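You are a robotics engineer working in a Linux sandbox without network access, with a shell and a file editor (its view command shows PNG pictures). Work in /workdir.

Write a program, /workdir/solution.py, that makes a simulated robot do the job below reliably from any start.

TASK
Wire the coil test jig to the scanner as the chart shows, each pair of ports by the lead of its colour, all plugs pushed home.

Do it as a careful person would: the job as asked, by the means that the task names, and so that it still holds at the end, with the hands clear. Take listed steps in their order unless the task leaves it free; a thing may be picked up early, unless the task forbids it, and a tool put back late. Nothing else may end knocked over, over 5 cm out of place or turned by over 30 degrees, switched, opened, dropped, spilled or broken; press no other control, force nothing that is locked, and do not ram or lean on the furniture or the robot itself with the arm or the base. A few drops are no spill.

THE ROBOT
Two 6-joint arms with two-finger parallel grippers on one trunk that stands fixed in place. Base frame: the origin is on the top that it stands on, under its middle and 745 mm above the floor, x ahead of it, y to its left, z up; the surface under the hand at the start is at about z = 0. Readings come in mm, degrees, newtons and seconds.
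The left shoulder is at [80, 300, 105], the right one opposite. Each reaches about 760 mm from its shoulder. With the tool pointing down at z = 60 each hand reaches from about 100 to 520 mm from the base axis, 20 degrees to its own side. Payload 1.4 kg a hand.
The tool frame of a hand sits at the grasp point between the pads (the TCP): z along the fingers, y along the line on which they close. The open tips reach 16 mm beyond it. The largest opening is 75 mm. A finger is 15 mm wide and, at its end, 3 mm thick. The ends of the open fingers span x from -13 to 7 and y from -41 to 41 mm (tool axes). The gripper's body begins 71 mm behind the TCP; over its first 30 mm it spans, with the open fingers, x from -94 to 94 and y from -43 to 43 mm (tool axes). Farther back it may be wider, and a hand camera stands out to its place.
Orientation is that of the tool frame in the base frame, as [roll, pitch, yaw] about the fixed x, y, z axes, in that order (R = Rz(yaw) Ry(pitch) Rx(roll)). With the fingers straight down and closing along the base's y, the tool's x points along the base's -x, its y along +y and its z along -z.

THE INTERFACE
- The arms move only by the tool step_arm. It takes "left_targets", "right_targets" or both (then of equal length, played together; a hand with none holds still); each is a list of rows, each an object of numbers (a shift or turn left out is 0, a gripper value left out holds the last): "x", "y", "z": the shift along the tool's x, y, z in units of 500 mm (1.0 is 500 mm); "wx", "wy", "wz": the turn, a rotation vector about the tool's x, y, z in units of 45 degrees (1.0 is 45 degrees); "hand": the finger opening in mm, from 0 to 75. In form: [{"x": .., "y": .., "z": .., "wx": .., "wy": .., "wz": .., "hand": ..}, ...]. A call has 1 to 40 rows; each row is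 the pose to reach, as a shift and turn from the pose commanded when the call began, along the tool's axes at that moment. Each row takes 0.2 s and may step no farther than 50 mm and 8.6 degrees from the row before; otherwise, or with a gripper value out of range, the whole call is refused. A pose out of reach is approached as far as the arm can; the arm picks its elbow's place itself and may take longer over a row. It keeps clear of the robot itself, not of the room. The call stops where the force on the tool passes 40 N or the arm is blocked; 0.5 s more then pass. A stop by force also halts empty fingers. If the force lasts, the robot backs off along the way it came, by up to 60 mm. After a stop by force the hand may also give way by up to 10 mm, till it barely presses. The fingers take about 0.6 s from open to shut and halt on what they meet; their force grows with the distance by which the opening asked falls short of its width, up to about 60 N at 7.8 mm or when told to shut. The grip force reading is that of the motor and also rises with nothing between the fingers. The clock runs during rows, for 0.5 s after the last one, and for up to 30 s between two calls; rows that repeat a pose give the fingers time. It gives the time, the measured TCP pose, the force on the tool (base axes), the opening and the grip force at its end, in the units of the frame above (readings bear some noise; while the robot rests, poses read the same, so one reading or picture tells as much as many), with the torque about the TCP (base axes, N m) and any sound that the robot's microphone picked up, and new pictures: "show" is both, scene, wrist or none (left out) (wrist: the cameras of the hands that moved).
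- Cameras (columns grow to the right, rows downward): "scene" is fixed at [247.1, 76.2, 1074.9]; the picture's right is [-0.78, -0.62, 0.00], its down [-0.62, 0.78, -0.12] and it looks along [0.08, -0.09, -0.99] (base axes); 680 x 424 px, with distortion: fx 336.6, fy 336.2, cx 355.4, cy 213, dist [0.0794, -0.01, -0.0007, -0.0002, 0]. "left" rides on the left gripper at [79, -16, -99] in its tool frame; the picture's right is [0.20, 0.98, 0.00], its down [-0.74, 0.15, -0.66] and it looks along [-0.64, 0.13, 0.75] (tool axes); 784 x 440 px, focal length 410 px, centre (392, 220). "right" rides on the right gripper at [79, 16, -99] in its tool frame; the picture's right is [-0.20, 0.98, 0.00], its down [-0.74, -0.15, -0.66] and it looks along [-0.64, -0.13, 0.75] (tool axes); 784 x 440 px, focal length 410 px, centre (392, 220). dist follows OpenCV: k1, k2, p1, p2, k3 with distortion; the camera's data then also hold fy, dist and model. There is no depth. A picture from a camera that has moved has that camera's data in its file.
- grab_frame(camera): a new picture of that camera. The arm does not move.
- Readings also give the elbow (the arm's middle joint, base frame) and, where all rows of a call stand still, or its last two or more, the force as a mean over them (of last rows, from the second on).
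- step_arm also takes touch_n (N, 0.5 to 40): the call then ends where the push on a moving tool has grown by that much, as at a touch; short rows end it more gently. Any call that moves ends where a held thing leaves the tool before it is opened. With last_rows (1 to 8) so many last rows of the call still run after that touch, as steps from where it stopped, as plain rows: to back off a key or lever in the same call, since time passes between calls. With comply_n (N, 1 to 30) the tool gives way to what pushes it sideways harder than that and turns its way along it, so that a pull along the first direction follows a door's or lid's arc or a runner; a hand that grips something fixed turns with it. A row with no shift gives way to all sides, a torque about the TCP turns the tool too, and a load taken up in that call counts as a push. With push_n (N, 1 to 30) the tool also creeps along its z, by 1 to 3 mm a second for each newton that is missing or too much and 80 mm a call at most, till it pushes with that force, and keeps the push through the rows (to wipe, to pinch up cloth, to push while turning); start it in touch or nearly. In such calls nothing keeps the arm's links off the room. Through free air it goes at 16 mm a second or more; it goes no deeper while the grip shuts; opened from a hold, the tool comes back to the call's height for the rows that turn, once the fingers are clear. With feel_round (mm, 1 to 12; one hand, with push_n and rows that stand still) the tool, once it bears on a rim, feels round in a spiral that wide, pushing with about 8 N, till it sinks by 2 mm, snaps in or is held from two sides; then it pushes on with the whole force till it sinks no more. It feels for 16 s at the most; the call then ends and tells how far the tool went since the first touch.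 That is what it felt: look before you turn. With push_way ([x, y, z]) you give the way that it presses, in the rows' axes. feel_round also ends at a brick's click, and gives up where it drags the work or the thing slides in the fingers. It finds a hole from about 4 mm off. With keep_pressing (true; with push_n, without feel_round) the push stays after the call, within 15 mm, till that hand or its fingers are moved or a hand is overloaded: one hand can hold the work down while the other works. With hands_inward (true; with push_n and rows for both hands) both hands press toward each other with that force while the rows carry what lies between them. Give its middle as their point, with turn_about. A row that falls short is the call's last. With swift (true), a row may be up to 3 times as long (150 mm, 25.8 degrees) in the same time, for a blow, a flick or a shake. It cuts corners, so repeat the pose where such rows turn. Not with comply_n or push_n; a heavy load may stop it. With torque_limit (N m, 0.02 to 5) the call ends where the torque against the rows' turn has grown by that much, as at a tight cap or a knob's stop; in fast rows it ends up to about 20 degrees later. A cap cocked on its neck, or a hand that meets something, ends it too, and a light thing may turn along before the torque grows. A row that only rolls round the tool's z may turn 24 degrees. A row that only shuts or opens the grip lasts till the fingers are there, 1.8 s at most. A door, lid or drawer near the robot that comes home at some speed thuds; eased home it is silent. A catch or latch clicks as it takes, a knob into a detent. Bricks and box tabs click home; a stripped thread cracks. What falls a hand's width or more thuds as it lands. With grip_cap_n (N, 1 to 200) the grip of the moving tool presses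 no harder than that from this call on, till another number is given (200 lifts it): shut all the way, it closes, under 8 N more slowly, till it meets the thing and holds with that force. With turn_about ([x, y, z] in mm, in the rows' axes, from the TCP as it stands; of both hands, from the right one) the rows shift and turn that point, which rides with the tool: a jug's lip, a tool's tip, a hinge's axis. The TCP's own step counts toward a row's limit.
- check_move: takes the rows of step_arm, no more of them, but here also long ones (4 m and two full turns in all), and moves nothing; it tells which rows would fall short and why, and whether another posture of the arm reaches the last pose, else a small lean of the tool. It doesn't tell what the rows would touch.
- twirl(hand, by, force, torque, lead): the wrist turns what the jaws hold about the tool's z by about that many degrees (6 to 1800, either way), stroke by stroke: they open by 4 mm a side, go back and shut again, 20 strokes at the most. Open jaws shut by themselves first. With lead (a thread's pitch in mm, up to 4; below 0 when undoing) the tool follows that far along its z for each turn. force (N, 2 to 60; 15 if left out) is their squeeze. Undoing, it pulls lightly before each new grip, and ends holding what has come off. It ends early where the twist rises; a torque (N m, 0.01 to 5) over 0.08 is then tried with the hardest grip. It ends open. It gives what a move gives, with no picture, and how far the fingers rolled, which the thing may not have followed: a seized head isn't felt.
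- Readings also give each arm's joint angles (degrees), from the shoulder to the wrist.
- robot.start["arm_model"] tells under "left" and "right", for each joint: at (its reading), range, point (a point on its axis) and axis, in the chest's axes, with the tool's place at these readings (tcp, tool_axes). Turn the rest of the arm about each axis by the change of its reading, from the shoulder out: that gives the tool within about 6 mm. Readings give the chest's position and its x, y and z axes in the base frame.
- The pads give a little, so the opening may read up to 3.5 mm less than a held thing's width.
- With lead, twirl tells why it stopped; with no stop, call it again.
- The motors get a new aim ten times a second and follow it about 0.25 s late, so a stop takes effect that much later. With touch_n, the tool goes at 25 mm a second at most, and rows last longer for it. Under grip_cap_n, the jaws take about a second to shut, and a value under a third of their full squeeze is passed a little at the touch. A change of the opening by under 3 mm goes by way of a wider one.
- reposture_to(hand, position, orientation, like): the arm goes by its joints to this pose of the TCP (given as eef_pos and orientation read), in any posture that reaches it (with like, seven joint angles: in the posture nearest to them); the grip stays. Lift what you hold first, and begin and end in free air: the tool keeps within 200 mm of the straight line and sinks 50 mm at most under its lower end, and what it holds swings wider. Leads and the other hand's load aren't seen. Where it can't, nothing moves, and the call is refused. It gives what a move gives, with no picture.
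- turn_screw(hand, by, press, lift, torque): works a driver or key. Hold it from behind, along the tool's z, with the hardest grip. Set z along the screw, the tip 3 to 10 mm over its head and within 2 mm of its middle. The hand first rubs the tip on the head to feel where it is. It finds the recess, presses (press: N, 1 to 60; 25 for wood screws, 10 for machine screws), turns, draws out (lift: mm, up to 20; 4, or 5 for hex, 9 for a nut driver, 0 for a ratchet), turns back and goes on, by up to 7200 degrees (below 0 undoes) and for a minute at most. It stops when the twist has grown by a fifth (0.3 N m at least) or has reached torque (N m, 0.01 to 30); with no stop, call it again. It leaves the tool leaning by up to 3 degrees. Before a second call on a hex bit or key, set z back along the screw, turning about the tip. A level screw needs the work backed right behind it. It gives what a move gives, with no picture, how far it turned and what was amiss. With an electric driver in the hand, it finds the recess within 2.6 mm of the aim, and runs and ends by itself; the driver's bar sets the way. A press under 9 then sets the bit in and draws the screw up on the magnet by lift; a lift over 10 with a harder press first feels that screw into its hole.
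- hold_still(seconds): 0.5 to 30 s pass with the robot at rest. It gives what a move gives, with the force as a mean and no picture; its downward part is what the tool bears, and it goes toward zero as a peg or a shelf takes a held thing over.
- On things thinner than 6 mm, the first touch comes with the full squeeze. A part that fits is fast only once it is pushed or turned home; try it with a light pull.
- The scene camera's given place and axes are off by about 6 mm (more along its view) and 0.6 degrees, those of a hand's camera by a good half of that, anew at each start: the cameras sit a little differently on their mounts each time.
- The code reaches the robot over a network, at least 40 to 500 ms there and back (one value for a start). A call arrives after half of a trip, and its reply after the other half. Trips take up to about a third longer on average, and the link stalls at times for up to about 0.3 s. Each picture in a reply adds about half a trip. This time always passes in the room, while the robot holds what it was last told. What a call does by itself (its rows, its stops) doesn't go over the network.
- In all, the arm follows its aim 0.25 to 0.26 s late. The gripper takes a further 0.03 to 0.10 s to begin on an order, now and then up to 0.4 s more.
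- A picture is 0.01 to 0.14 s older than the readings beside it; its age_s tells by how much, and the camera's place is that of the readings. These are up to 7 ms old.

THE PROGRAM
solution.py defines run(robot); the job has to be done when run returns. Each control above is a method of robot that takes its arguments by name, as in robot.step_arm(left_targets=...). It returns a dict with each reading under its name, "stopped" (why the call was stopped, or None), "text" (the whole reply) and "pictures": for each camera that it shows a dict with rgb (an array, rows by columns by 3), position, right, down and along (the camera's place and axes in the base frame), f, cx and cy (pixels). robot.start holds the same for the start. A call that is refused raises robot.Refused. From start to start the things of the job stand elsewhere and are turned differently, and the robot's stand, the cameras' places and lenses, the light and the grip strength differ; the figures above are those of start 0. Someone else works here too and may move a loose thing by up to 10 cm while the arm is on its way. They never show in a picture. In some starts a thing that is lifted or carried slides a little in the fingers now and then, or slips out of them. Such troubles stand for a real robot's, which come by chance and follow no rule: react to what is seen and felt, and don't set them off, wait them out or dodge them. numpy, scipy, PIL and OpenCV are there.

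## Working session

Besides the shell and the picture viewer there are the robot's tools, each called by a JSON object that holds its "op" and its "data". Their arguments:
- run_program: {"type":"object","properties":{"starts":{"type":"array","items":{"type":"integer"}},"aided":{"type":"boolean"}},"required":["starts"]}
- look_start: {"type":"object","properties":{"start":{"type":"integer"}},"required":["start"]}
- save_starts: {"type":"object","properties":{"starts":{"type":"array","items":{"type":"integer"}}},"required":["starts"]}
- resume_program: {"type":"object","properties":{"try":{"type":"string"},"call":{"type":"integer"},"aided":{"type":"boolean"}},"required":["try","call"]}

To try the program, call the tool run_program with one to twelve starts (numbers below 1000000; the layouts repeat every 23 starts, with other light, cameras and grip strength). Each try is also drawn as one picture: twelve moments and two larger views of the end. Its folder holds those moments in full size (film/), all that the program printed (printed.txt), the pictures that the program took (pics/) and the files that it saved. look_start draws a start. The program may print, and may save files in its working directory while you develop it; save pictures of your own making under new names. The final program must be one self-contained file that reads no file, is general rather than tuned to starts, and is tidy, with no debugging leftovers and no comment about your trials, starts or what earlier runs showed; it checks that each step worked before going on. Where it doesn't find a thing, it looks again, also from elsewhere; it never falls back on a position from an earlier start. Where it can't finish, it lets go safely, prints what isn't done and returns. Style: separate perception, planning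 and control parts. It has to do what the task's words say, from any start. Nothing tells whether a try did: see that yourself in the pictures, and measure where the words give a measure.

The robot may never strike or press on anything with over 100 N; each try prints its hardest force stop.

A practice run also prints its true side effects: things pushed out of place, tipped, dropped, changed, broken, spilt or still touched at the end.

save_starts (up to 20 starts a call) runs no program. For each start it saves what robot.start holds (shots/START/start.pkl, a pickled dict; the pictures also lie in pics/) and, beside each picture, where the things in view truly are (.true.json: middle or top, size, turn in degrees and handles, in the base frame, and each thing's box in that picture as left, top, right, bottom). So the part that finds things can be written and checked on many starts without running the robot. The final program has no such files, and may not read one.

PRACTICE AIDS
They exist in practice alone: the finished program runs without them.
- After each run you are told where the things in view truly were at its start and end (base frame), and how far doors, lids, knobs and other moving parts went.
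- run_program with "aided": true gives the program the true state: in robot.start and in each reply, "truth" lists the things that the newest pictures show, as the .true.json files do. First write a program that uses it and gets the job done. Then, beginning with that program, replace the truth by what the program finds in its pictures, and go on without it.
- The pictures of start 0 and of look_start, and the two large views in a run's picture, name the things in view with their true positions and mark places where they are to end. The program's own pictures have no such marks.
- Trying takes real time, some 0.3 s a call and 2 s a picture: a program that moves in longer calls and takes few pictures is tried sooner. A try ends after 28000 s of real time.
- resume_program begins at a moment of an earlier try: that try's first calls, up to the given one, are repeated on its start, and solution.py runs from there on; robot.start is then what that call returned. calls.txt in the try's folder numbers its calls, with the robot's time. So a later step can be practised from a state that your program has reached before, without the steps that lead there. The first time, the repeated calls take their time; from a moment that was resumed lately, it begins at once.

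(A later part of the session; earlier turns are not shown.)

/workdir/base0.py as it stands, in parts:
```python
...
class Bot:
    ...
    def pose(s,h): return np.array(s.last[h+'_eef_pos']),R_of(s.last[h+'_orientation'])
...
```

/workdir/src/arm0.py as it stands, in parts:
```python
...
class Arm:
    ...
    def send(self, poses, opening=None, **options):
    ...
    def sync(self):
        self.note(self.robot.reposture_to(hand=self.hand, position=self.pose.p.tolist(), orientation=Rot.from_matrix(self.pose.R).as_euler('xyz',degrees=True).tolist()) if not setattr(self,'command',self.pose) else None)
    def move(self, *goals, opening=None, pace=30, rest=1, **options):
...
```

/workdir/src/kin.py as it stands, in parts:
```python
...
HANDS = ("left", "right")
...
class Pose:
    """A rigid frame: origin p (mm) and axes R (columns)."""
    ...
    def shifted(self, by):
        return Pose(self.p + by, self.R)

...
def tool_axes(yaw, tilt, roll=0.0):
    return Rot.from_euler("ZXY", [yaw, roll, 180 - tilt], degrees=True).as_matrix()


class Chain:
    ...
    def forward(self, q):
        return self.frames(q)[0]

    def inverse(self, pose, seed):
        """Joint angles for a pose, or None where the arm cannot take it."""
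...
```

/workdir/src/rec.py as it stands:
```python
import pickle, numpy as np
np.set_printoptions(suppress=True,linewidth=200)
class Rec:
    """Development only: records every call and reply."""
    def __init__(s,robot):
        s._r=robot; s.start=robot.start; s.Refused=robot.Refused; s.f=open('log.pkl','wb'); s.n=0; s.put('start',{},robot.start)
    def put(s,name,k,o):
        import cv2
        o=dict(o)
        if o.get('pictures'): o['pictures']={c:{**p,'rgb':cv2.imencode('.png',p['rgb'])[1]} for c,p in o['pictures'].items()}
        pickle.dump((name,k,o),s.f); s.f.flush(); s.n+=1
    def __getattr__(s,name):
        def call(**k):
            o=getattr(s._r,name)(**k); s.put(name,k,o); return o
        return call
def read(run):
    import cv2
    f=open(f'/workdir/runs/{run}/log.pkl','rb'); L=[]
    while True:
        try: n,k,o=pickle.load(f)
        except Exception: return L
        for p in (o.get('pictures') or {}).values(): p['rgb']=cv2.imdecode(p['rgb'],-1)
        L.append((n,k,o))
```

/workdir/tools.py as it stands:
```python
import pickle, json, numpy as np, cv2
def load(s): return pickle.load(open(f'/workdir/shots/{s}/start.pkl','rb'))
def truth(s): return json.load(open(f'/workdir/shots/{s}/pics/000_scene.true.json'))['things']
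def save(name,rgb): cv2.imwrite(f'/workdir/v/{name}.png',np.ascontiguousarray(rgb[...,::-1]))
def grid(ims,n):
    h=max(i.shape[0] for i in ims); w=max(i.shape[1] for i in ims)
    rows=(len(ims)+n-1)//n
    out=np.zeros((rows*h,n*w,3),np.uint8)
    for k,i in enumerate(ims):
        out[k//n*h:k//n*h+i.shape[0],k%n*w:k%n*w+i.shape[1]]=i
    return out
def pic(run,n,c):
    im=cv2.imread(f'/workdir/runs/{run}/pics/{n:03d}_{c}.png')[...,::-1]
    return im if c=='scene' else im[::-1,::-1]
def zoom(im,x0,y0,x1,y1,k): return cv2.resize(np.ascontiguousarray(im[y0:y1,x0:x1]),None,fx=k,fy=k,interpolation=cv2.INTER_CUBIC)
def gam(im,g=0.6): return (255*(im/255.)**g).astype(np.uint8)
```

View /workdir/v/a.png

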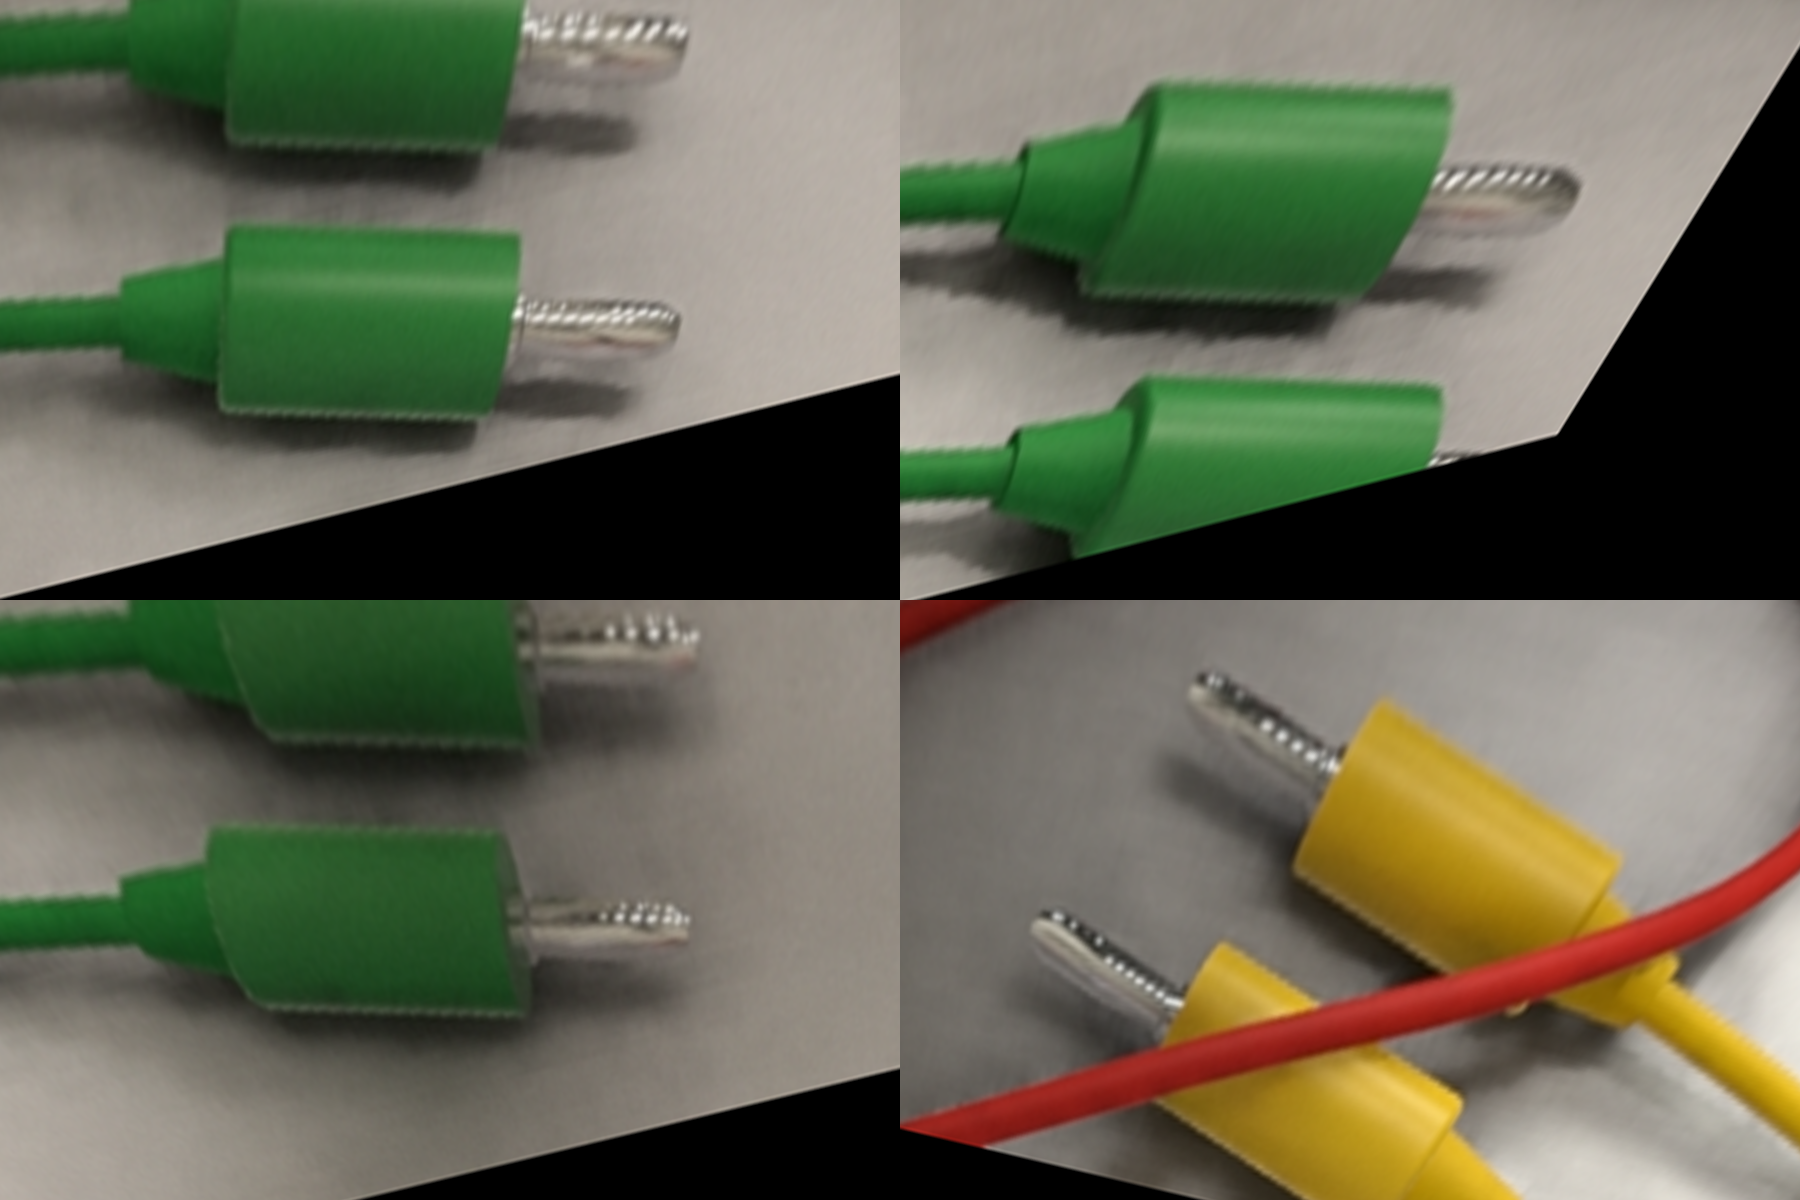

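View /workdir/v/b.png

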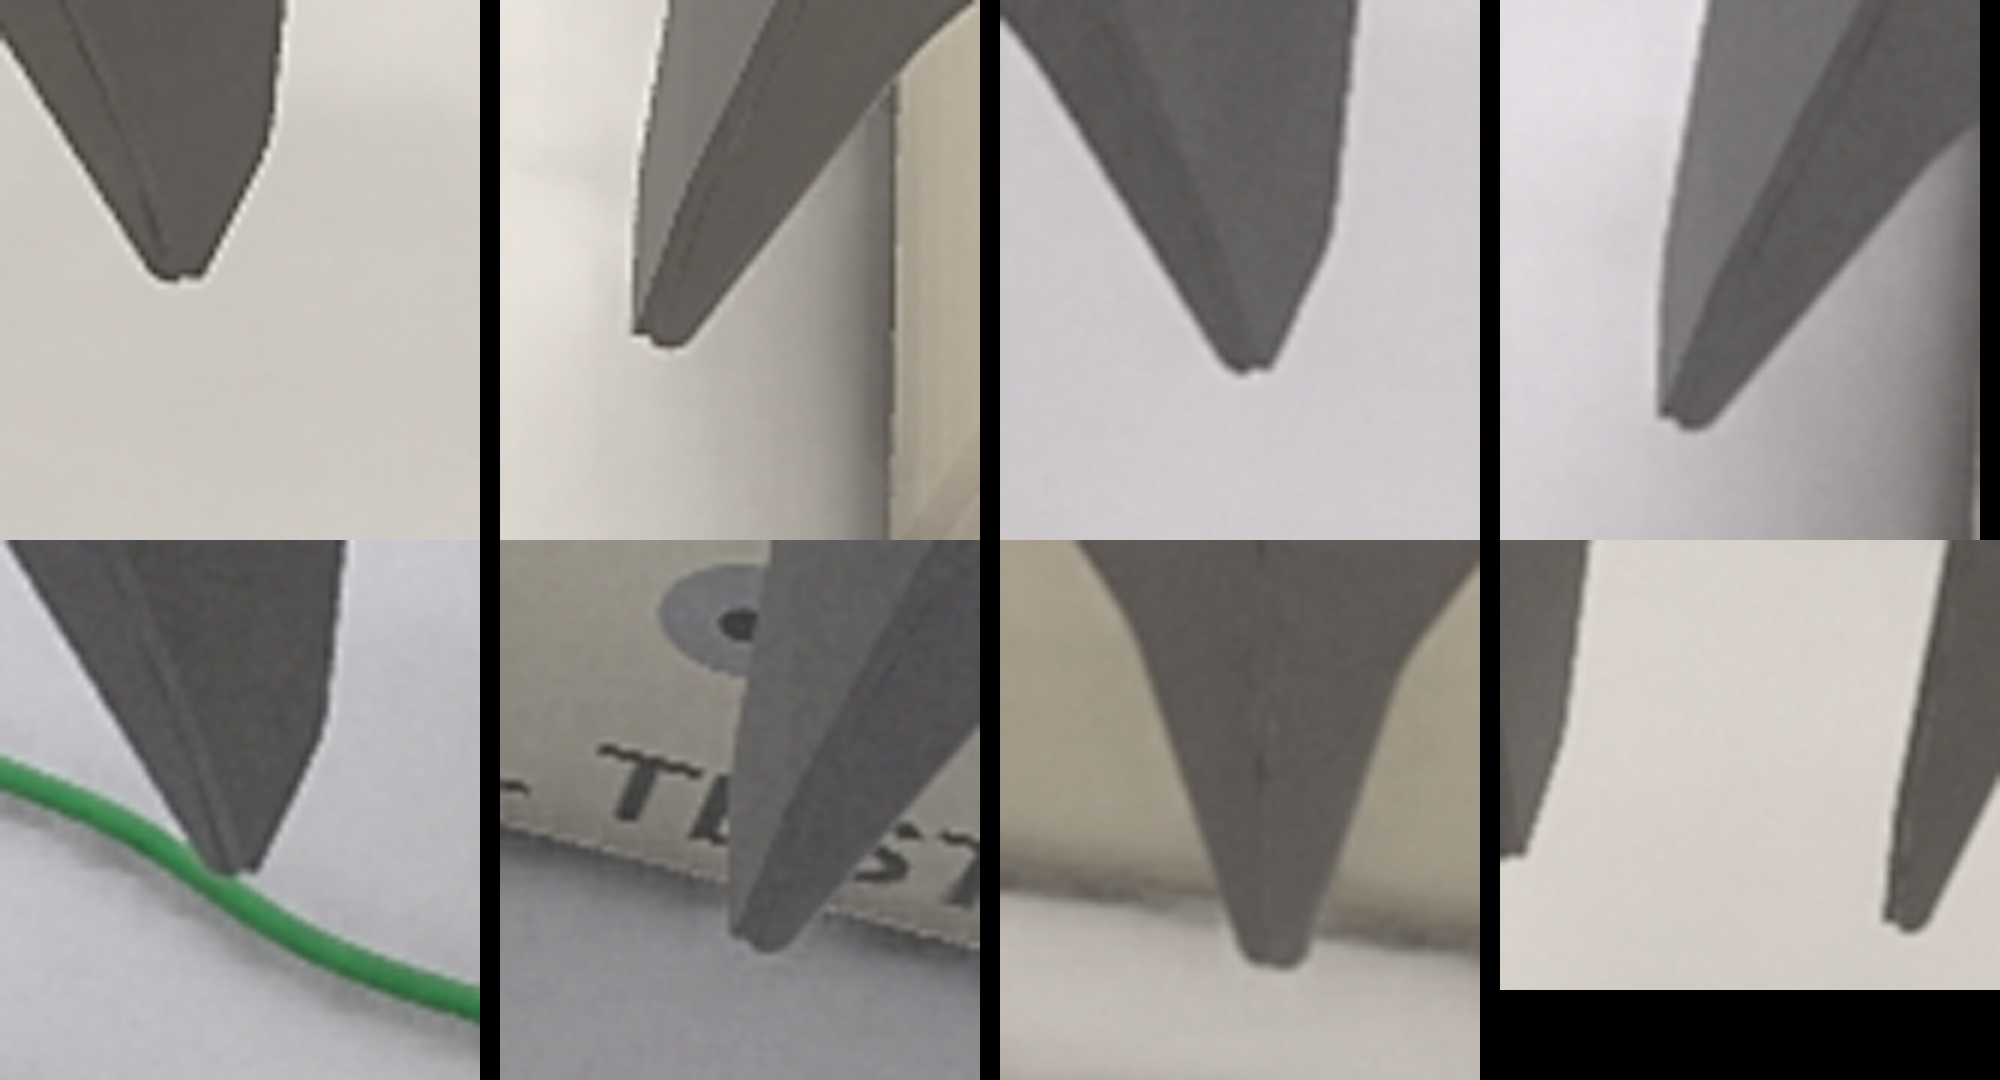

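```bash
cd /workdir; cat >> src/arm0.py <<'E'
def true_pose(a): return a.chain.forward(a.q+a.off)
def tmove(a,*goals,**k):
    gs=[];q=a.q
    for g in goals:
        q=a.chain.inverse(g,q+a.off)-a.off; gs.append(a.chain.forward(q))
    return a.move(*gs,**k)
def at(point,yaw,tilt,tool=(0,0,9),roll=0):
    R=tool_axes(yaw,tilt,roll); return Pose(np.array(point)-R@np.array(tool,float),R)
def show(a,r):
    t=true_pose(a); print('   tip',t([0,0,16]).round(1),'F',a.force,'w',a.width,r[a.hand+'_grip_force'],r['stopped'],[l for l in r['text'].split('\n') if not l.startswith(('left_','right_','chest','clock'))])
E
cat > solution.py <<'E'
import sys; sys.path.insert(0,'/workdir/src')
from arm0 import *
from rec import Rec
def run(robot):
    robot=Rec(robot)
    A={h:Arm(robot,h) for h in HANDS}
    a=A['left']; a.off=np.array([-0.84,0.44,-0.34,1.54,0.52,-0.88])
    tmove(a,at((330,250,150),-20,25),at((384,160,50),-90,30),opening=24,show='wrist')
    for z in (25,12):
        r=tmove(a,at((384,140,z),-90,30),show='wrist',pace=10); show(a,r)
    r=tmove(a,at((384,140,12),-90,30),show='wrist',pace=10); show(a,r)
    r=tmove(a,at((384,140,-8),-90,30),show='wrist',pace=2,touch_n=4); show(a,r)
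    r=a.send([a.command]*3); show(a,r)
    r=a.send([a.command]*4,opening=0,show='wrist'); show(a,r)
    r=a.send([a.command.shifted([0,0,10*i]) for i in range(1,6)],show='both'); show(a,r)
    a.sync(); show(a,a.reply)
    r=a.send([a.command]*3,show='wrist'); show(a,r)
    r=tmove(a,at((360,180,80),-45,30),at((410,226,50),0,30),show='both'); show(a,r)
    r=tmove(a,at((425,226,40),0,30),show='both'); show(a,r)
E
```

```text
(no output)
```

{"op": "run_program", "data": {"starts": [4], "aided": true}}

```text
start 4: the program ran to its end; ended at 30 s after 12 calls; force stops 0; side effects: green lead b is still touched; picture: runs/006_start4/film.png
truly, at the start (base frame, mm): coil scanner middle [497.0, -60.0, 58.0], turned -90.0 degrees; red lead middle [376.0, -35.0, 5.0]; red plug middle [310.0, 89.0, 6.0], turned 38.0 degrees; red plug middle [335.0, 102.0, 6.0], turned 29.0 degrees; yellow lead middle [290.0, -196.0, 2.0]; yellow plug middle [357.0, -68.0, 6.0], turned 137.0 degrees; yellow plug middle [380.0, -84.0, 6.0], turned 144.0 degrees; blue lead middle [233.0, 267.0, 4.0]; blue plug middle [164.0, 137.0, 6.0], turned -31.0 degrees; blue plug middle [143.0, 159.0, 6.0], turned -33.0 degrees; green lead middle [404.0, 279.0, 2.0]; green plug middle [412.0, 136.0, 6.0], turned -174.0 degrees; green plug middle [384.0, 137.0, 6.0], turned -6.0 degrees; orange lead middle [247.0, 318.0, 3.0]; orange plug middle [271.0, 175.0, 6.0], turned 178.0 degrees; orange plug middle [242.0, 177.0, 6.0], turned 4.0 degrees
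truly, at the end (base frame, mm): coil scanner middle [497.0, -60.0, 58.0], turned -90.0 degrees; red lead middle [376.0, -35.0, 5.0]; red plug middle [310.0, 89.0, 6.0], turned 38.0 degrees; red plug middle [335.0, 102.0, 6.0], turned 29.0 degrees; yellow lead middle [290.0, -196.0, 2.0]; yellow plug middle [357.0, -68.0, 6.0], turned 137.0 degrees; yellow plug middle [380.0, -84.0, 6.0], turned 144.0 degrees; blue lead middle [233.0, 267.0, 4.0]; blue plug middle [164.0, 137.0, 6.0], turned -31.0 degrees; blue plug middle [143.0, 159.0, 6.0], turned -33.0 degrees; green lead middle [388.0, 290.0, 9.0]; green plug middle [412.0, 136.0, 6.0], turned 179.0 degrees; green plug middle [425.0, 219.0, 36.0], turned 68.0 degrees; orange lead middle [247.0, 318.0, 3.0]; orange plug middle [271.0, 175.0, 6.0], turned 178.0 degrees; orange plug middle [242.0, 177.0, 6.0], turned 4.0 degrees
e ["left joints allow a turn about the tool's z of: [50.0, -190.0]"]
left 8.6 goal [385.2 136.7  22.1] err [-1.2  1.4 -1.8] [0.2 0.4 0.1] dq [-0.12  0.19  0.1   0.21  0.06 -0.05] F [ 0.1 -0.8  1.9] w 24.5 None
   tip [382.7 138.    4.2] F [ 0.1 -0.8  1.9] w 24.5 0.1 None ["left joints allow a turn about the tool's z of: [50.0, -190.0]"]
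left 10.2 goal [385.2 136.7  22.1] err [ 2.3 -1.9  1.2] [-0.2 -0.4 -0.2] dq [ 0.14  0.14 -0.41 -0.17 -0.04 -0.06] F [-0.8  0.2 -1.5] w 24.5 None
   tip [386.4 134.6   7.2] F [-0.8  0.2 -1.5] w 24.5 0.2 None ["left joints allow a turn about the tool's z of: [50.0, -190.0]"]
left 13.1 goal [385.2 136.7   2.1] err [ 0.8 -0.7 17.7] [-0.1 -0.3 -0.1] dq [ 0.06 -1.67 -2.16  3.58  0.   -0.05] F [-1.5 -0.2  1.3] w 24.5 stopped in row 4 (left hand): the force on the tool changed by as much as was asked; the commanded pose now lies on the row's line, as far along as the tool got
   tip [384.9 135.8   3.7] F [-1.5 -0.2  1.3] w 24.5 0.7 stopped in row 4 (left hand): the force on the tool changed by as much as was asked; the commanded pose now lies on the row's line, as far along as the tool got ["left joints allow a turn about the tool's z of: [50.0, -190.0]", "stopped in row 4 (left hand): the force on the tool changed by as much as was asked; the commanded pose now lies on the row's line, as far along as the tool got"]
   tip [383.7 136.3   3.3] F [-2.3  1.2 -0.3] w 24.5 0.0 None ["left joints allow a turn about the tool's z of: [50.0, -190.0]"]
   tip [382.9 136.    3.4] F [-2.2  0.1 -0.7] w 10.8 55.7 None ["left joints allow a turn about the tool's z of: [50.0, -190.0]"]
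   tip [381.5 136.7  40.9] F [-0.5  0.9 -1.9] w 10.8 56.2 None ["left joints allow a turn about the tool's z of: [50.0, -190.0]"]
   tip [379.  137.5  40.4] F [-1.1  0.7 -1.1] w 10.8 56.2 None []
   tip [379.1 137.6  40.3] F [-1.1 -0.4  0.3] w 10.8 56.1 None ["left joints allow a turn about the tool's z of: [50.0, -190.0]"]
left 27.3 goal [408.6 217.6  60.6] err [-0.1  0.6 -1.6] [ 0.1  0.1 -0.2] dq [-0.09  0.13  0.23 -0.3  -0.07 -0.26] F [-3.6  0.7 -0.7] w 10.8 None
   tip [413.4 226.6  42.3] F [-3.6  0.7 -0.7] w 10.8 55.7 None ["left joints allow a turn about the tool's z of: [140.0, -100.0]"]
left 29.2 goal [423.6 217.4  50.8] err [-0.7  0.5 -2. ] [-0.   0.2 -0. ] dq [-0.08  0.1   0.3  -0.24 -0.1  -0.06] F [-3.8 -0.8 -1.1] w 10.8 None
   tip [427.7 226.5  32. ] F [-3.8 -0.8 -1.1] w 10.8 55.8 None ["left joints allow a turn about the tool's z of: [130.0, -110.0]"]
```

```bash
cd /workdir; cat >> tools.py <<'E'
import sys; sys.path.insert(0,'/workdir/src')
from rec import read
def sheet(run,ids=None,cams=('left','right'),k=1,crop=None,n=3,name='a'):
    L=read(run); ims=[]
    for i,(nm,kw,o) in enumerate(L):
        if ids is not None and i not in ids: continue
        for c,p in (o.get('pictures') or {}).items():
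            if c in cams and (i or ids):
                im=p['rgb'] if c=='scene' else p['rgb'][::-1,::-1]
                if crop: im=im[crop[1]:crop[3],crop[0]:crop[2]]
                im=cv2.resize(np.ascontiguousarray(im),None,fx=k,fy=k,interpolation=cv2.INTER_AREA if k<1 else cv2.INTER_CUBIC); cv2.putText(im,f'{i}{c[0]}',(5,20),0,.7,(255,0,255),2); ims.append(im)
    save(name,grid(ims,n))
E
python3 -c "
from tools import *
sheet('006_start4',k=1.5,crop=(250,130,540,440),n=4)
"; cat runs/006_start4/calls.txt
```

```text
1 4.6 s step_arm
2 6.8 s step_arm
3 8.6 s step_arm
4 10.2 s step_arm
5 13.1 s step_arm
6 15.0 s step_arm
7 17.3 s step_arm
8 19.5 s step_arm
9 21.1 s reposture_to
10 22.7 s step_arm
11 27.3 s step_arm
12 29.2 s step_arm
```

View /workdir/v/a.png

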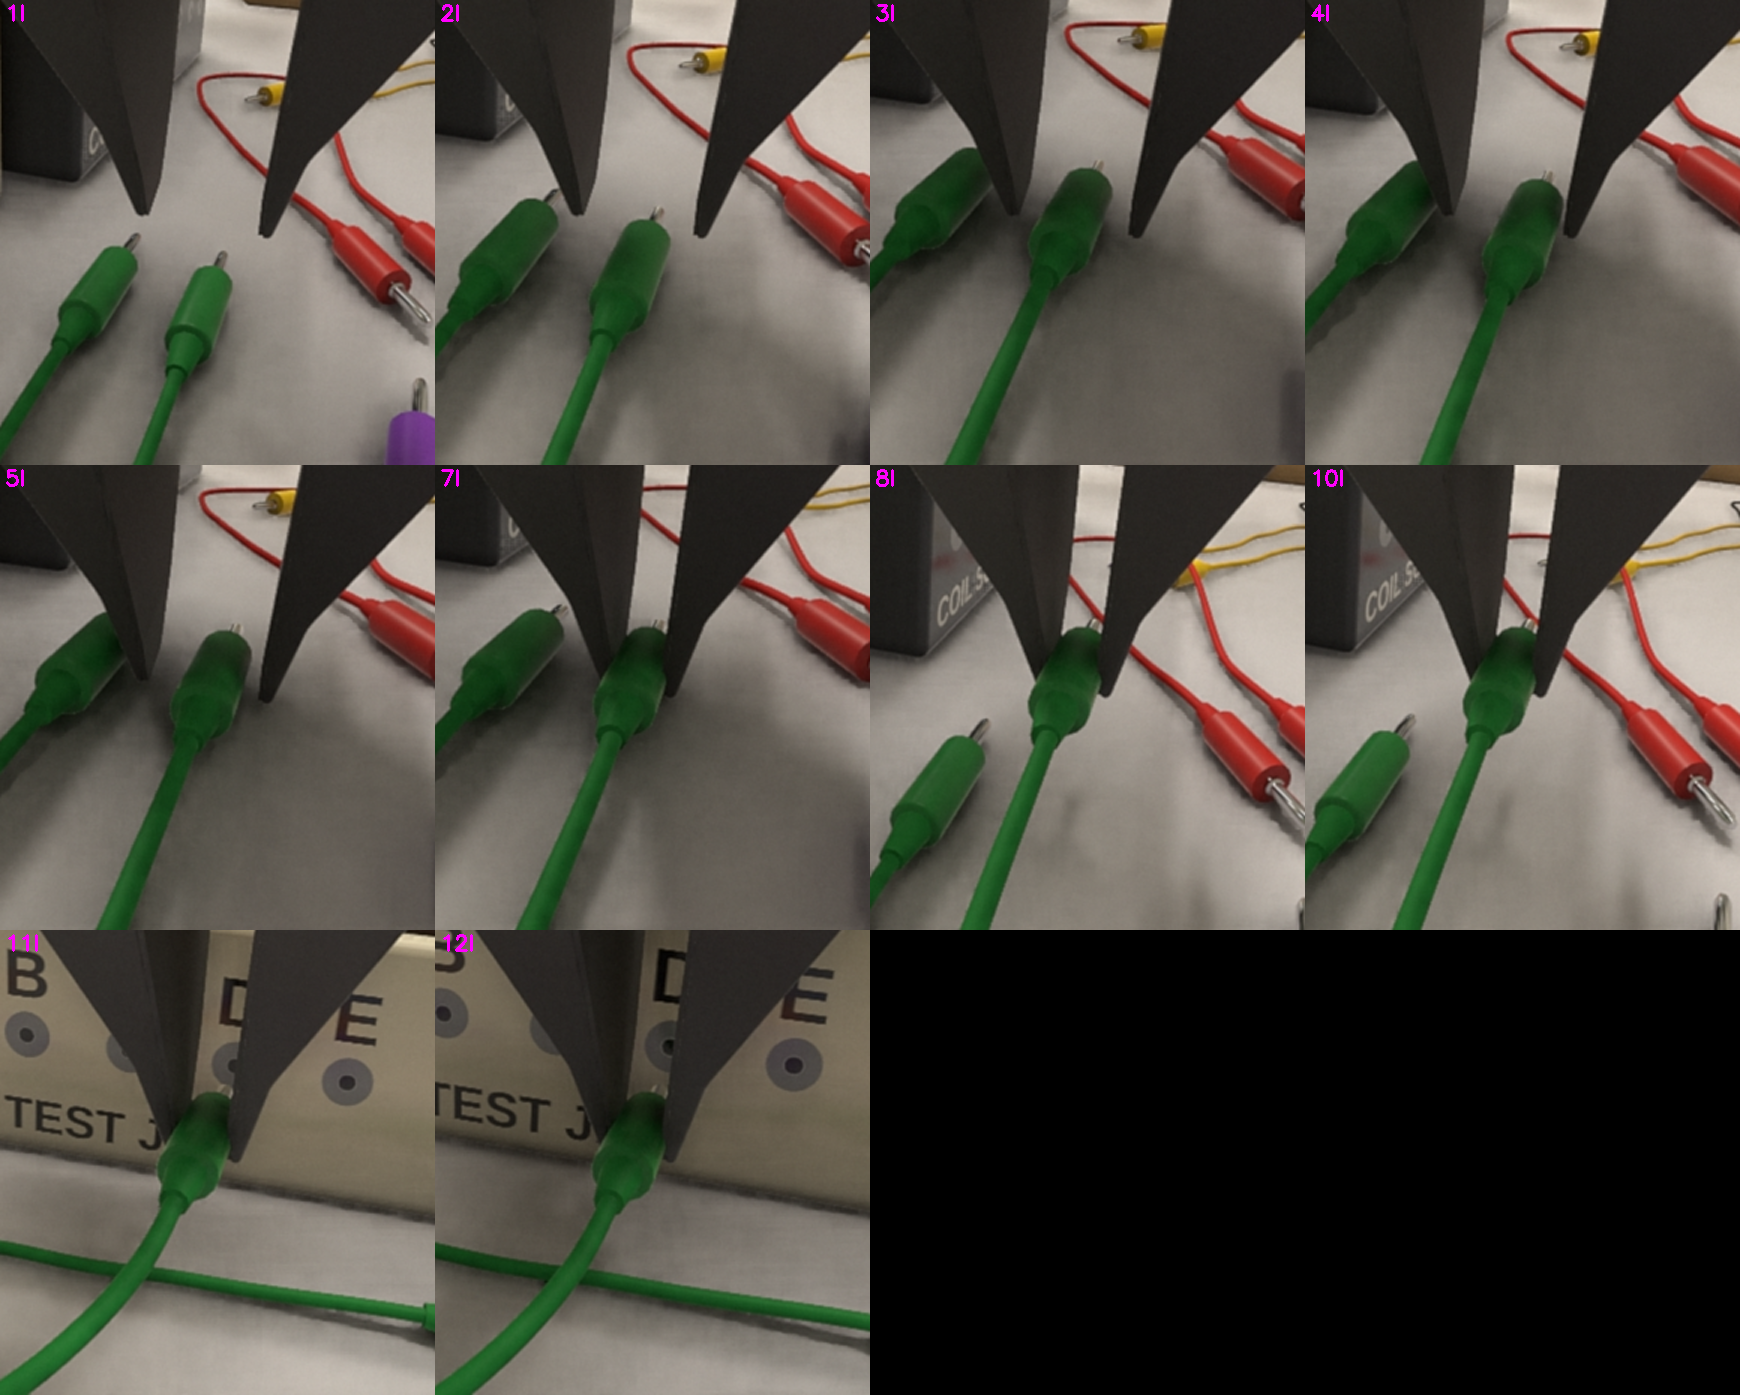

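```bash
cd /workdir; cat > solution.py <<'E'
import sys; sys.path.insert(0,'/workdir/src')
from arm0 import *
from rec import Rec
def plug(r): return np.array(max((t for t in r['truth'] if t['name']=='green plug'),key=lambda t:t['centre'][2])['centre'])
def info(r):
    t=max((t for t in r['truth'] if t['name']=='green plug'),key=lambda t:t['centre'][2]); print('   TRUE',t['centre'],t['yaw'],t['tilt'],t['foot_top_z'],[t['centre'] for t in r['truth'] if 'scanner' in t['name']])
def run(robot):
    robot.start['arm_model']=__import__('pickle').load(open('/workdir/shots/4/start.pkl','rb'))['arm_model']
    robot=Rec(robot)
    a=Arm(robot,'left'); a.off=np.array([-0.84,0.44,-0.34,1.54,0.52,-0.88])
    a.sync()
    r=tmove(a,at((395,200,60),0,30),at((400,44,42),0,30),show='wrist'); info(r)
    for off in ([0,0,0],[0,2,0],[0,0,-3]):
        for k in range(3):
            e=np.array([413,44,40])+off-plug(r)
            if abs(e).max()<.6: break
            r=a.move(a.pose.shifted(e),show='wrist'); info(r)
        for k in range(6):
            r=a.move(a.pose.shifted([4,0,0]),show='wrist',pace=2) if k==0 else a.send([a.command.shifted([2.5*i,0,0]) for i in (1,2,2)],show='wrist'); show(a,r); info(r)
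        r=a.send([a.command.shifted([-5*i,0,0]) for i in range(1,11)],show='wrist'); show(a,r); info(r)
        a.sync(); r=a.send([a.command]*2,show='wrist')
E
```

```text
(no output)
```

{"op": "resume_program", "data": {"try": "006_start4", "call": 11, "aided": true}}

```text
start 4: the program ran to its end; ended at 95 s after 37 calls; force stops 0; side effects: green lead b is still touched; picture: runs/007_start4/film.png
truly, at the start (base frame, mm): coil scanner middle [497.0, -60.0, 58.0], turned -90.0 degrees; red lead middle [376.0, -35.0, 5.0]; red plug middle [310.0, 89.0, 6.0], turned 38.0 degrees; red plug middle [335.0, 102.0, 6.0], turned 29.0 degrees; yellow lead middle [290.0, -196.0, 2.0]; yellow plug middle [357.0, -68.0, 6.0], turned 137.0 degrees; yellow plug middle [380.0, -84.0, 6.0], turned 144.0 degrees; blue lead middle [233.0, 267.0, 4.0]; blue plug middle [164.0, 137.0, 6.0], turned -31.0 degrees; blue plug middle [143.0, 159.0, 6.0], turned -33.0 degrees; green lead middle [404.0, 279.0, 2.0]; green plug middle [412.0, 136.0, 6.0], turned -174.0 degrees; green plug middle [384.0, 137.0, 6.0], turned -6.0 degrees; orange lead middle [247.0, 318.0, 3.0]; orange plug middle [271.0, 175.0, 6.0], turned 178.0 degrees; orange plug middle [242.0, 177.0, 6.0], turned 4.0 degrees
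truly, at the end (base frame, mm): coil scanner middle [498.0, -60.0, 58.0], turned -90.0 degrees; red lead middle [376.0, -35.0, 5.0]; red plug middle [310.0, 89.0, 6.0], turned 38.0 degrees; red plug middle [335.0, 102.0, 6.0], turned 27.0 degrees; yellow lead middle [290.0, -196.0, 2.0]; yellow plug middle [357.0, -68.0, 6.0], turned 137.0 degrees; yellow plug middle [380.0, -84.0, 6.0], turned 144.0 degrees; blue lead middle [233.0, 267.0, 4.0]; blue plug middle [164.0, 137.0, 6.0], turned -31.0 degrees; blue plug middle [143.0, 159.0, 6.0], turned -33.0 degrees; green lead middle [354.0, 160.0, 12.0]; green plug middle [439.0, 47.0, 6.0], turned -1.0 degrees; green plug middle [386.0, 53.0, 34.0], turned 134.0 degrees; orange lead middle [247.0, 318.0, 3.0]; orange plug middle [271.0, 175.0, 6.0], turned 178.0 degrees; orange plug middle [242.0, 177.0, 6.0], turned 4.0 degrees
4.0, 50.0, 44.0] 136.0 82 [34.0, 55.0] [[498.0, -60.0, 58.0]]
   tip [400.1  54.9  27.3] F [ 3.7 -2.8  0.7] w 10.8 55.7 None ["left joints allow a turn about the tool's z of: [160.0, -80.0]"]
   TRUE [396.0, 51.0, 30.0] 121.0 86 [21.0, 39.0] [[498.0, -60.0, 58.0]]
left 75.0 goal [409.9  37.6  50.7] err [-7.9  3.3  0.5] [ 0.7  1.3 -0.5] dq [ 0.21 -0.63  0.53  1.47 -0.36 -0.19] F [-7.1  3.6 -0.1] w 10.8 None
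   TRUE [403.0, 45.0, 38.0] 124.0 85 [28.0, 48.0] [[498.0, -60.0, 58.0]]
left 76.6 goal [412.   39.9  50.2] err [-11.    2.5   2.6] [ 0.8  1.8 -0.8] dq [ 0.45 -0.78  0.23  2.34 -0.62 -0.2 ] F [-7.5  4.1  0.7] w 10.8 None
   TRUE [401.0, 47.0, 40.0] 130.0 83 [29.0, 50.0] [[498.0, -60.0, 58.0]]
left 78.2 goal [413.   39.4  49.8] err [-14.    4.8   4.7] [ 1.   2.2 -0.9] dq [ 0.43 -1.2   0.39  3.11 -0.7  -0.26] F [-8.7  4.4  2.2] w 10.8 None
   TRUE [399.0, 49.0, 42.0] 133.0 80 [31.0, 54.0] [[498.0, -60.0, 58.0]]
left 79.9 goal [403.   44.2  54.5] err [-4.6  0.9  1. ] [ 0.4  0.6 -0.4] dq [ 0.29 -0.34  0.2   0.82 -0.04 -0.07] F [-6.2  3.  -1.1] w 10.8 None
   tip [404.1  56.1  38.5] F [-6.2  3.  -1.1] w 10.8 56.3 None ["left joints allow a turn about the tool's z of: [150.0, -80.0]"]
   TRUE [399.0, 50.0, 43.0] 133.0 80 [31.0, 55.0] [[498.0, -60.0, 58.0]]
   tip [403.3  57.4  39.4] F [-6.6  3.2 -1. ] w 10.8 56.0 None ["left joints allow a turn about the tool's z of: [150.0, -80.0]"]
   TRUE [398.0, 51.0, 44.0] 135.0 79 [32.0, 57.0] [[498.0, -60.0, 58.0]]
   tip [402.5  58.2  40.5] F [-9.1  3.   0.5] w 10.8 56.3 None ["left joints allow a turn about the tool's z of: [150.0, -90.0]"]
   TRUE [397.0, 51.0, 45.0] 136.0 78 [32.0, 58.0] [[498.0, -60.0, 58.0]]
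   tip [401.1  58.3  41.4] F [-10.8   3.8   0.8] w 10.8 56.1 None ["left joints allow a turn about the tool's z of: [150.0, -90.0]"]
   TRUE [395.0, 52.0, 46.0] 139.0 76 [33.0, 60.0] [[498.0, -60.0, 58.0]]
   tip [400.2  59.   42.4] F [-12.2   4.7   2.5] w 10.8 56.0 None ["left joints allow a turn about the tool's z of: [150.0, -90.0]"]
   TRUE [394.0, 52.0, 47.0] 140.0 75 [33.0, 61.0] [[498.0, -60.0, 58.0]]
   tip [399.2  59.9  43.4] F [-12.7   4.2   1.7] w 10.8 56.0 None ["left joints allow a turn about the tool's z of: [150.0, -90.0]"]
   TRUE [393.0, 53.0, 49.0] 141.0 74 [34.0, 63.0] [[498.0, -60.0, 58.0]]
   tip [389.6  56.9  30.6] F [ 3.3 -2.8  0.2] w 10.8 55.6 None ["left joints allow a turn about the tool's z of: [160.0, -80.0]"]
   TRUE [386.0, 53.0, 34.0] 134.0 79 [21.0, 46.0] [[498.0, -60.0, 58.0]]
```

```bash
cd /workdir; head -34 runs/007_start4/printed.txt | sed 's/"left joints allow[^"]*"//' | cut -c1-190;  python3 -c "
from tools import *
sheet('007_start4',ids=range(2,12),k=.6,n=3)
"
```

```text
left 31.9 goal [394.4  34.   52.6] err [-3.4 -1.9 -0.4] [ 0.3  0.3 -0.3] dq [ 0.54  0.09 -0.15  0.56  0.15  0.18] F [-2.   2.8 -1. ] w 10.8 None
   TRUE [395.0, 38.0, 38.0] 73.0 91 [31.0, 46.0] [[497.0, -60.0, 58.0]]
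left 33.5 goal [409.   38.1  54.2] err [-0.7  3.8  0.2] [0.1 0.1 0.5] dq [-0.31 -0.49  0.6   0.06  0.06  0.13] F [-4.4  3.2 -0.5] w 10.8 None
   TRUE [411.0, 46.0, 41.0] 75.0 91 [34.0, 48.0] [[497.0, -60.0, 58.0]]
left 35.0 goal [410.3  39.9  53.4] err [-0.8 -1.   0.7] [-0.1 -0.  -0.3] dq [ 0.13 -0.11  0.    0.03 -0.11 -0.08] F [-4.1  3.  -1.7] w 10.8 None
   TRUE [413.0, 44.0, 40.0] 76.0 91 [33.0, 47.0] [[497.0, -60.0, 58.0]]
left 36.8 goal [413.5  38.9  54.1] err [-0.8  0.9  0.6] [ 0.2  0.3 -0.2] dq [-0.07 -0.05 -0.17  0.49 -0.17 -0.23] F [-3.5  2.9 -0.5] w 10.8 None
   tip [421.3  50.1  37.9] F [-3.5  2.9 -0.5] w 10.8 56.4 None []
   TRUE [415.0, 44.0, 41.0] 80.0 91 [34.0, 48.0] [[498.0, -60.0, 58.0]]
   tip [420.4  50.8  38.1] F [-5.2  3.3 -0.9] w 10.8 56.5 None []
   TRUE [414.0, 44.0, 41.0] 93.0 90 [35.0, 48.0] [[498.0, -60.0, 58.0]]
   tip [420.2  51.5  38.2] F [-8.2  3.   0.8] w 10.8 55.6 None []
   TRUE [413.0, 45.0, 42.0] 102.0 89 [35.0, 49.0] [[498.0, -60.0, 58.0]]
   tip [418.9  52.1  38.3] F [-10.5   3.4   1. ] w 10.8 56.0 None []
   TRUE [412.0, 45.0, 42.0] 111.0 88 [34.0, 50.0] [[498.0, -60.0, 58.0]]
   tip [417.6  52.9  38.8] F [-12.3   3.4   2.3] w 10.8 56.5 None []
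   TRUE [410.0, 46.0, 43.0] 119.0 87 [34.0, 51.0] [[498.0, -60.0, 58.0]]
   tip [416.5  53.7  39. ] F [-13.4   4.    4.4] w 10.8 56.1 None []
   TRUE [409.0, 46.0, 43.0] 125.0 86 [34.0, 52.0] [[498.0, -60.0, 58.0]]
   tip [399.6  51.1  27.5] F [ 3.3 -2.6  0.2] w 10.8 56.3 None []
   TRUE [395.0, 48.0, 30.0] 106.0 88 [22.0, 37.0] [[498.0, -60.0, 58.0]]
left 53.4 goal [409.6  39.8  54. ] err [0.4 1.3 1.1] [-0.2 -0.2  0. ] dq [-0.18 -0.4   0.39 -0.3  -0.08 -0.17] F [-3.8  2.7 -0.6] w 10.8 None
   TRUE [412.0, 45.0, 42.0] 105.0 88 [34.0, 49.0] [[498.0, -60.0, 58.0]]
left 55.0 goal [411.   42.1  53.1] err [-1.3 -0.1  1.2] [ 0.2  0.3 -0.2] dq [ 0.09  0.   -0.37  0.69 -0.09 -0.09] F [-1.3 -1.5  6.5] w 10.8 None
   TRUE [412.0, 46.0, 41.0] 107.0 88 [33.0, 49.0] [[498.0, -60.0, 58.0]]
left 56.6 goal [410.7  42.   53.3] err [-0.7  0.1  1.2] [-0.  -0.1  0. ] dq [ 0.08 -0.25  0.1   0.08  0.09  0.05] F [-5.6  2.7  0.5] w 10.8 None
   TRUE [412.0, 46.0, 41.0] 107.0 88 [33.0, 49.0] [[498.0, -60.0, 58.0]]
left 58.4 goal [414.   42.1  54.5] err [-5.   0.8  0.4] [ 0.2  0.9 -0.3] dq [ 0.17 -0.31  0.12  1.02 -0.44  0.03] F [-5.7  2.2 -0.7] w 10.8 None
   tip [416.7  53.3  37.9] F [-5.7  2.2 -0.7] w 10.8 55.8 None []
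   TRUE [410.0, 47.0, 41.0] 114.0 87 [33.0, 50.0] [[498.0, -60.0, 58.0]]
   tip [415.3  53.8  38.2] F [-8.   2.2  0.2] w 10.8 56.5 None []
   TRUE [409.0, 47.0, 42.0] 122.0 86 [33.0, 51.0] [[498.0, -60.0, 58.0]]
   tip [414.2  54.8  38.7] F [-10.    2.8   1.5] w 10.8 55.6 None []
   TRUE [408.0, 48.0, 43.0] 127.0 85 [33.0, 52.0] [[498.0, -60.0, 58.0]]
```

View /workdir/v/a.png

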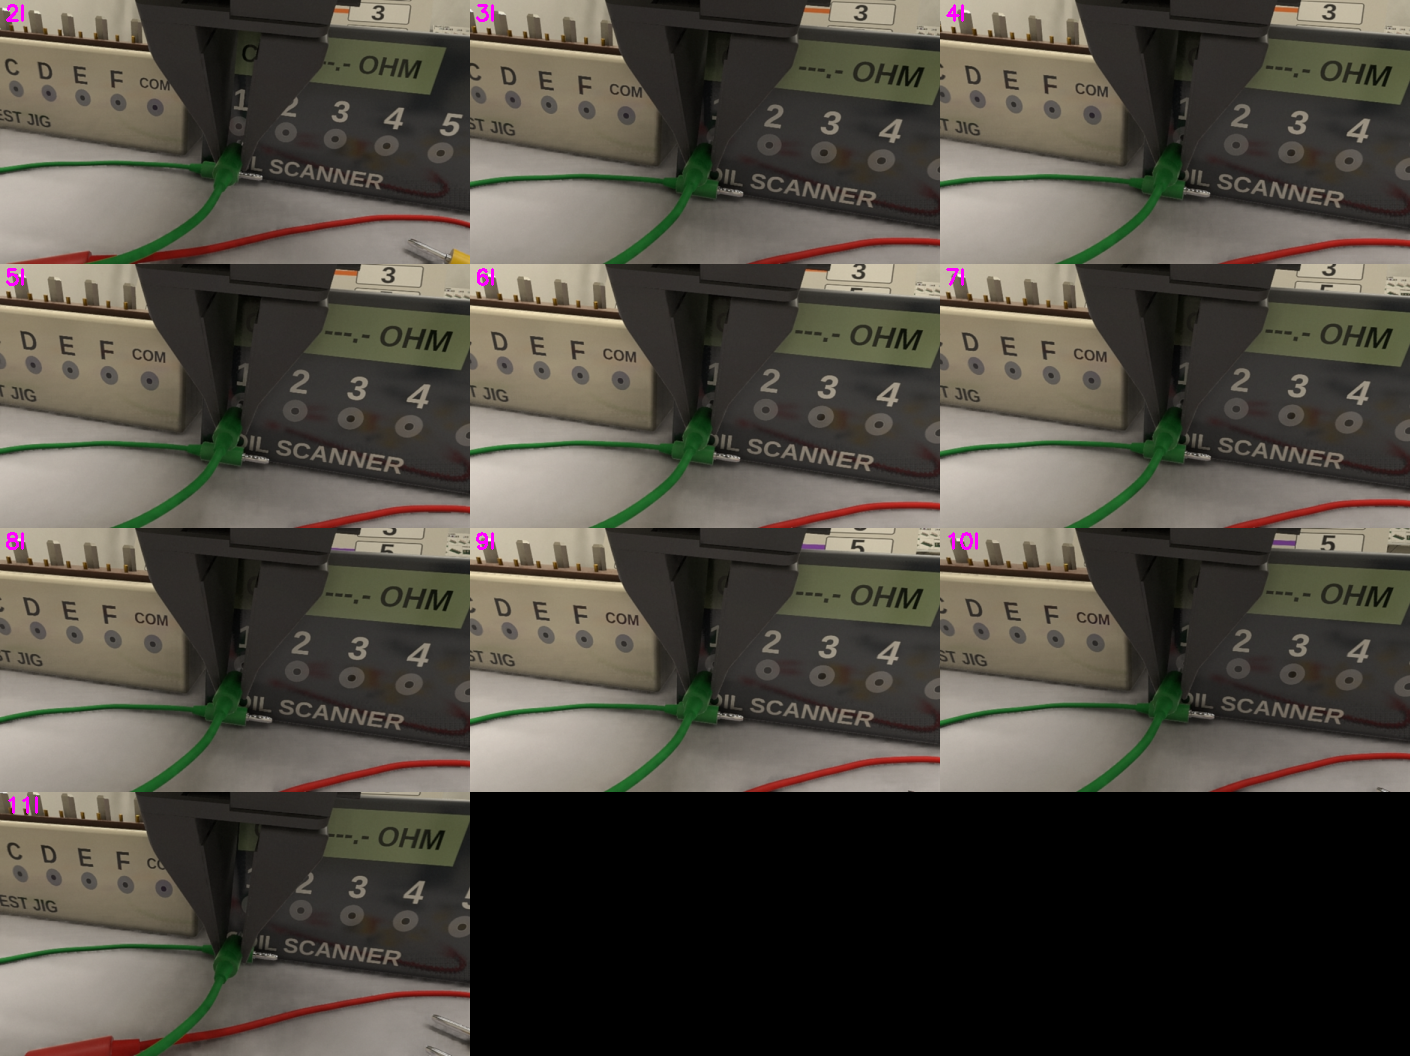

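```bash
cd /workdir; python3 -c "
from tools import *
L=read('007_start4')
for i in range(2,12): o=L[i][2]; print(o['left_eef_pos'],o['left_orientation'],o['left_contact_force'],o['left_torque'])
"
cat > solution.py <<'E'
import sys; sys.path.insert(0,'/workdir/src')
from arm0 import *
from rec import Rec
def run(robot):
    robot=Rec(robot)
    a=Arm(robot,'left'); a.off=np.array([-0.84,0.44,-0.34,1.54,0.52,-0.88])
    b=Arm(robot,'right'); b.off=np.array([-2.08,0.57,0.12,3.65,-2.36,0.38])
    P=lambda x,y,z,*a:Pose((x,y,z),tool_axes(*a))
    tmove(a,P(330,250,170,0,30),P(330,130,170,0,30),opening=12)
    tmove(b,P(300,-200,170,30,40),P(280,-60,270,80,55),opening=0,show='both'); show(a,a.reply)
    tmove(a,P(330,130,170,0,30),opening=75); robot.grab_frame(camera='right')
    tmove(a,P(330,130,170,-90,30),opening=75); robot.grab_frame(camera='right')
    tmove(a,P(330,130,170,-90,30),opening=24); robot.grab_frame(camera='right')
E
```

```text
[391.0, 32.1, 52.2] [-178.2, 30.6, -179.7] [-2.0, 2.8, -1.0] [-0.07, -0.01, -0.06]
[408.3, 41.9, 54.4] [-178.3, 30.5, -179.3] [-4.4, 3.2, -0.5] [-0.02, -0.08, 0.07]
[409.5, 38.9, 54.1] [-178.2, 30.5, -179.5] [-4.1, 3.0, -1.7] [-0.05, -0.02, 0.02]
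[412.7, 39.8, 54.7] [-178.4, 30.2, -179.8] [-3.5, 2.9, -0.5] [0.0, -0.12, 0.04]
[412.0, 40.5, 55.0] [-178.8, 29.3, 179.9] [-5.2, 3.3, -0.9] [0.04, -0.3, 0.06]
[412.0, 41.1, 55.1] [-179.1, 28.6, 179.7] [-8.2, 3.0, 0.8] [0.03, -0.38, 0.18]
[411.0, 41.6, 55.2] [-179.6, 27.7, 179.4] [-10.5, 3.4, 1.0] [-0.03, -0.62, 0.25]
[410.0, 42.3, 55.8] [180.0, 26.6, 179.0] [-12.3, 3.4, 2.3] [-0.01, -0.73, 0.27]
[409.2, 43.0, 56.0] [179.6, 25.6, 178.8] [-13.4, 4.0, 4.4] [-0.04, -0.82, 0.31]
[391.4, 40.8, 44.3] [-179.5, 28.1, 179.1] [3.3, -2.6, 0.2] [0.02, 0.06, -0.05]
```

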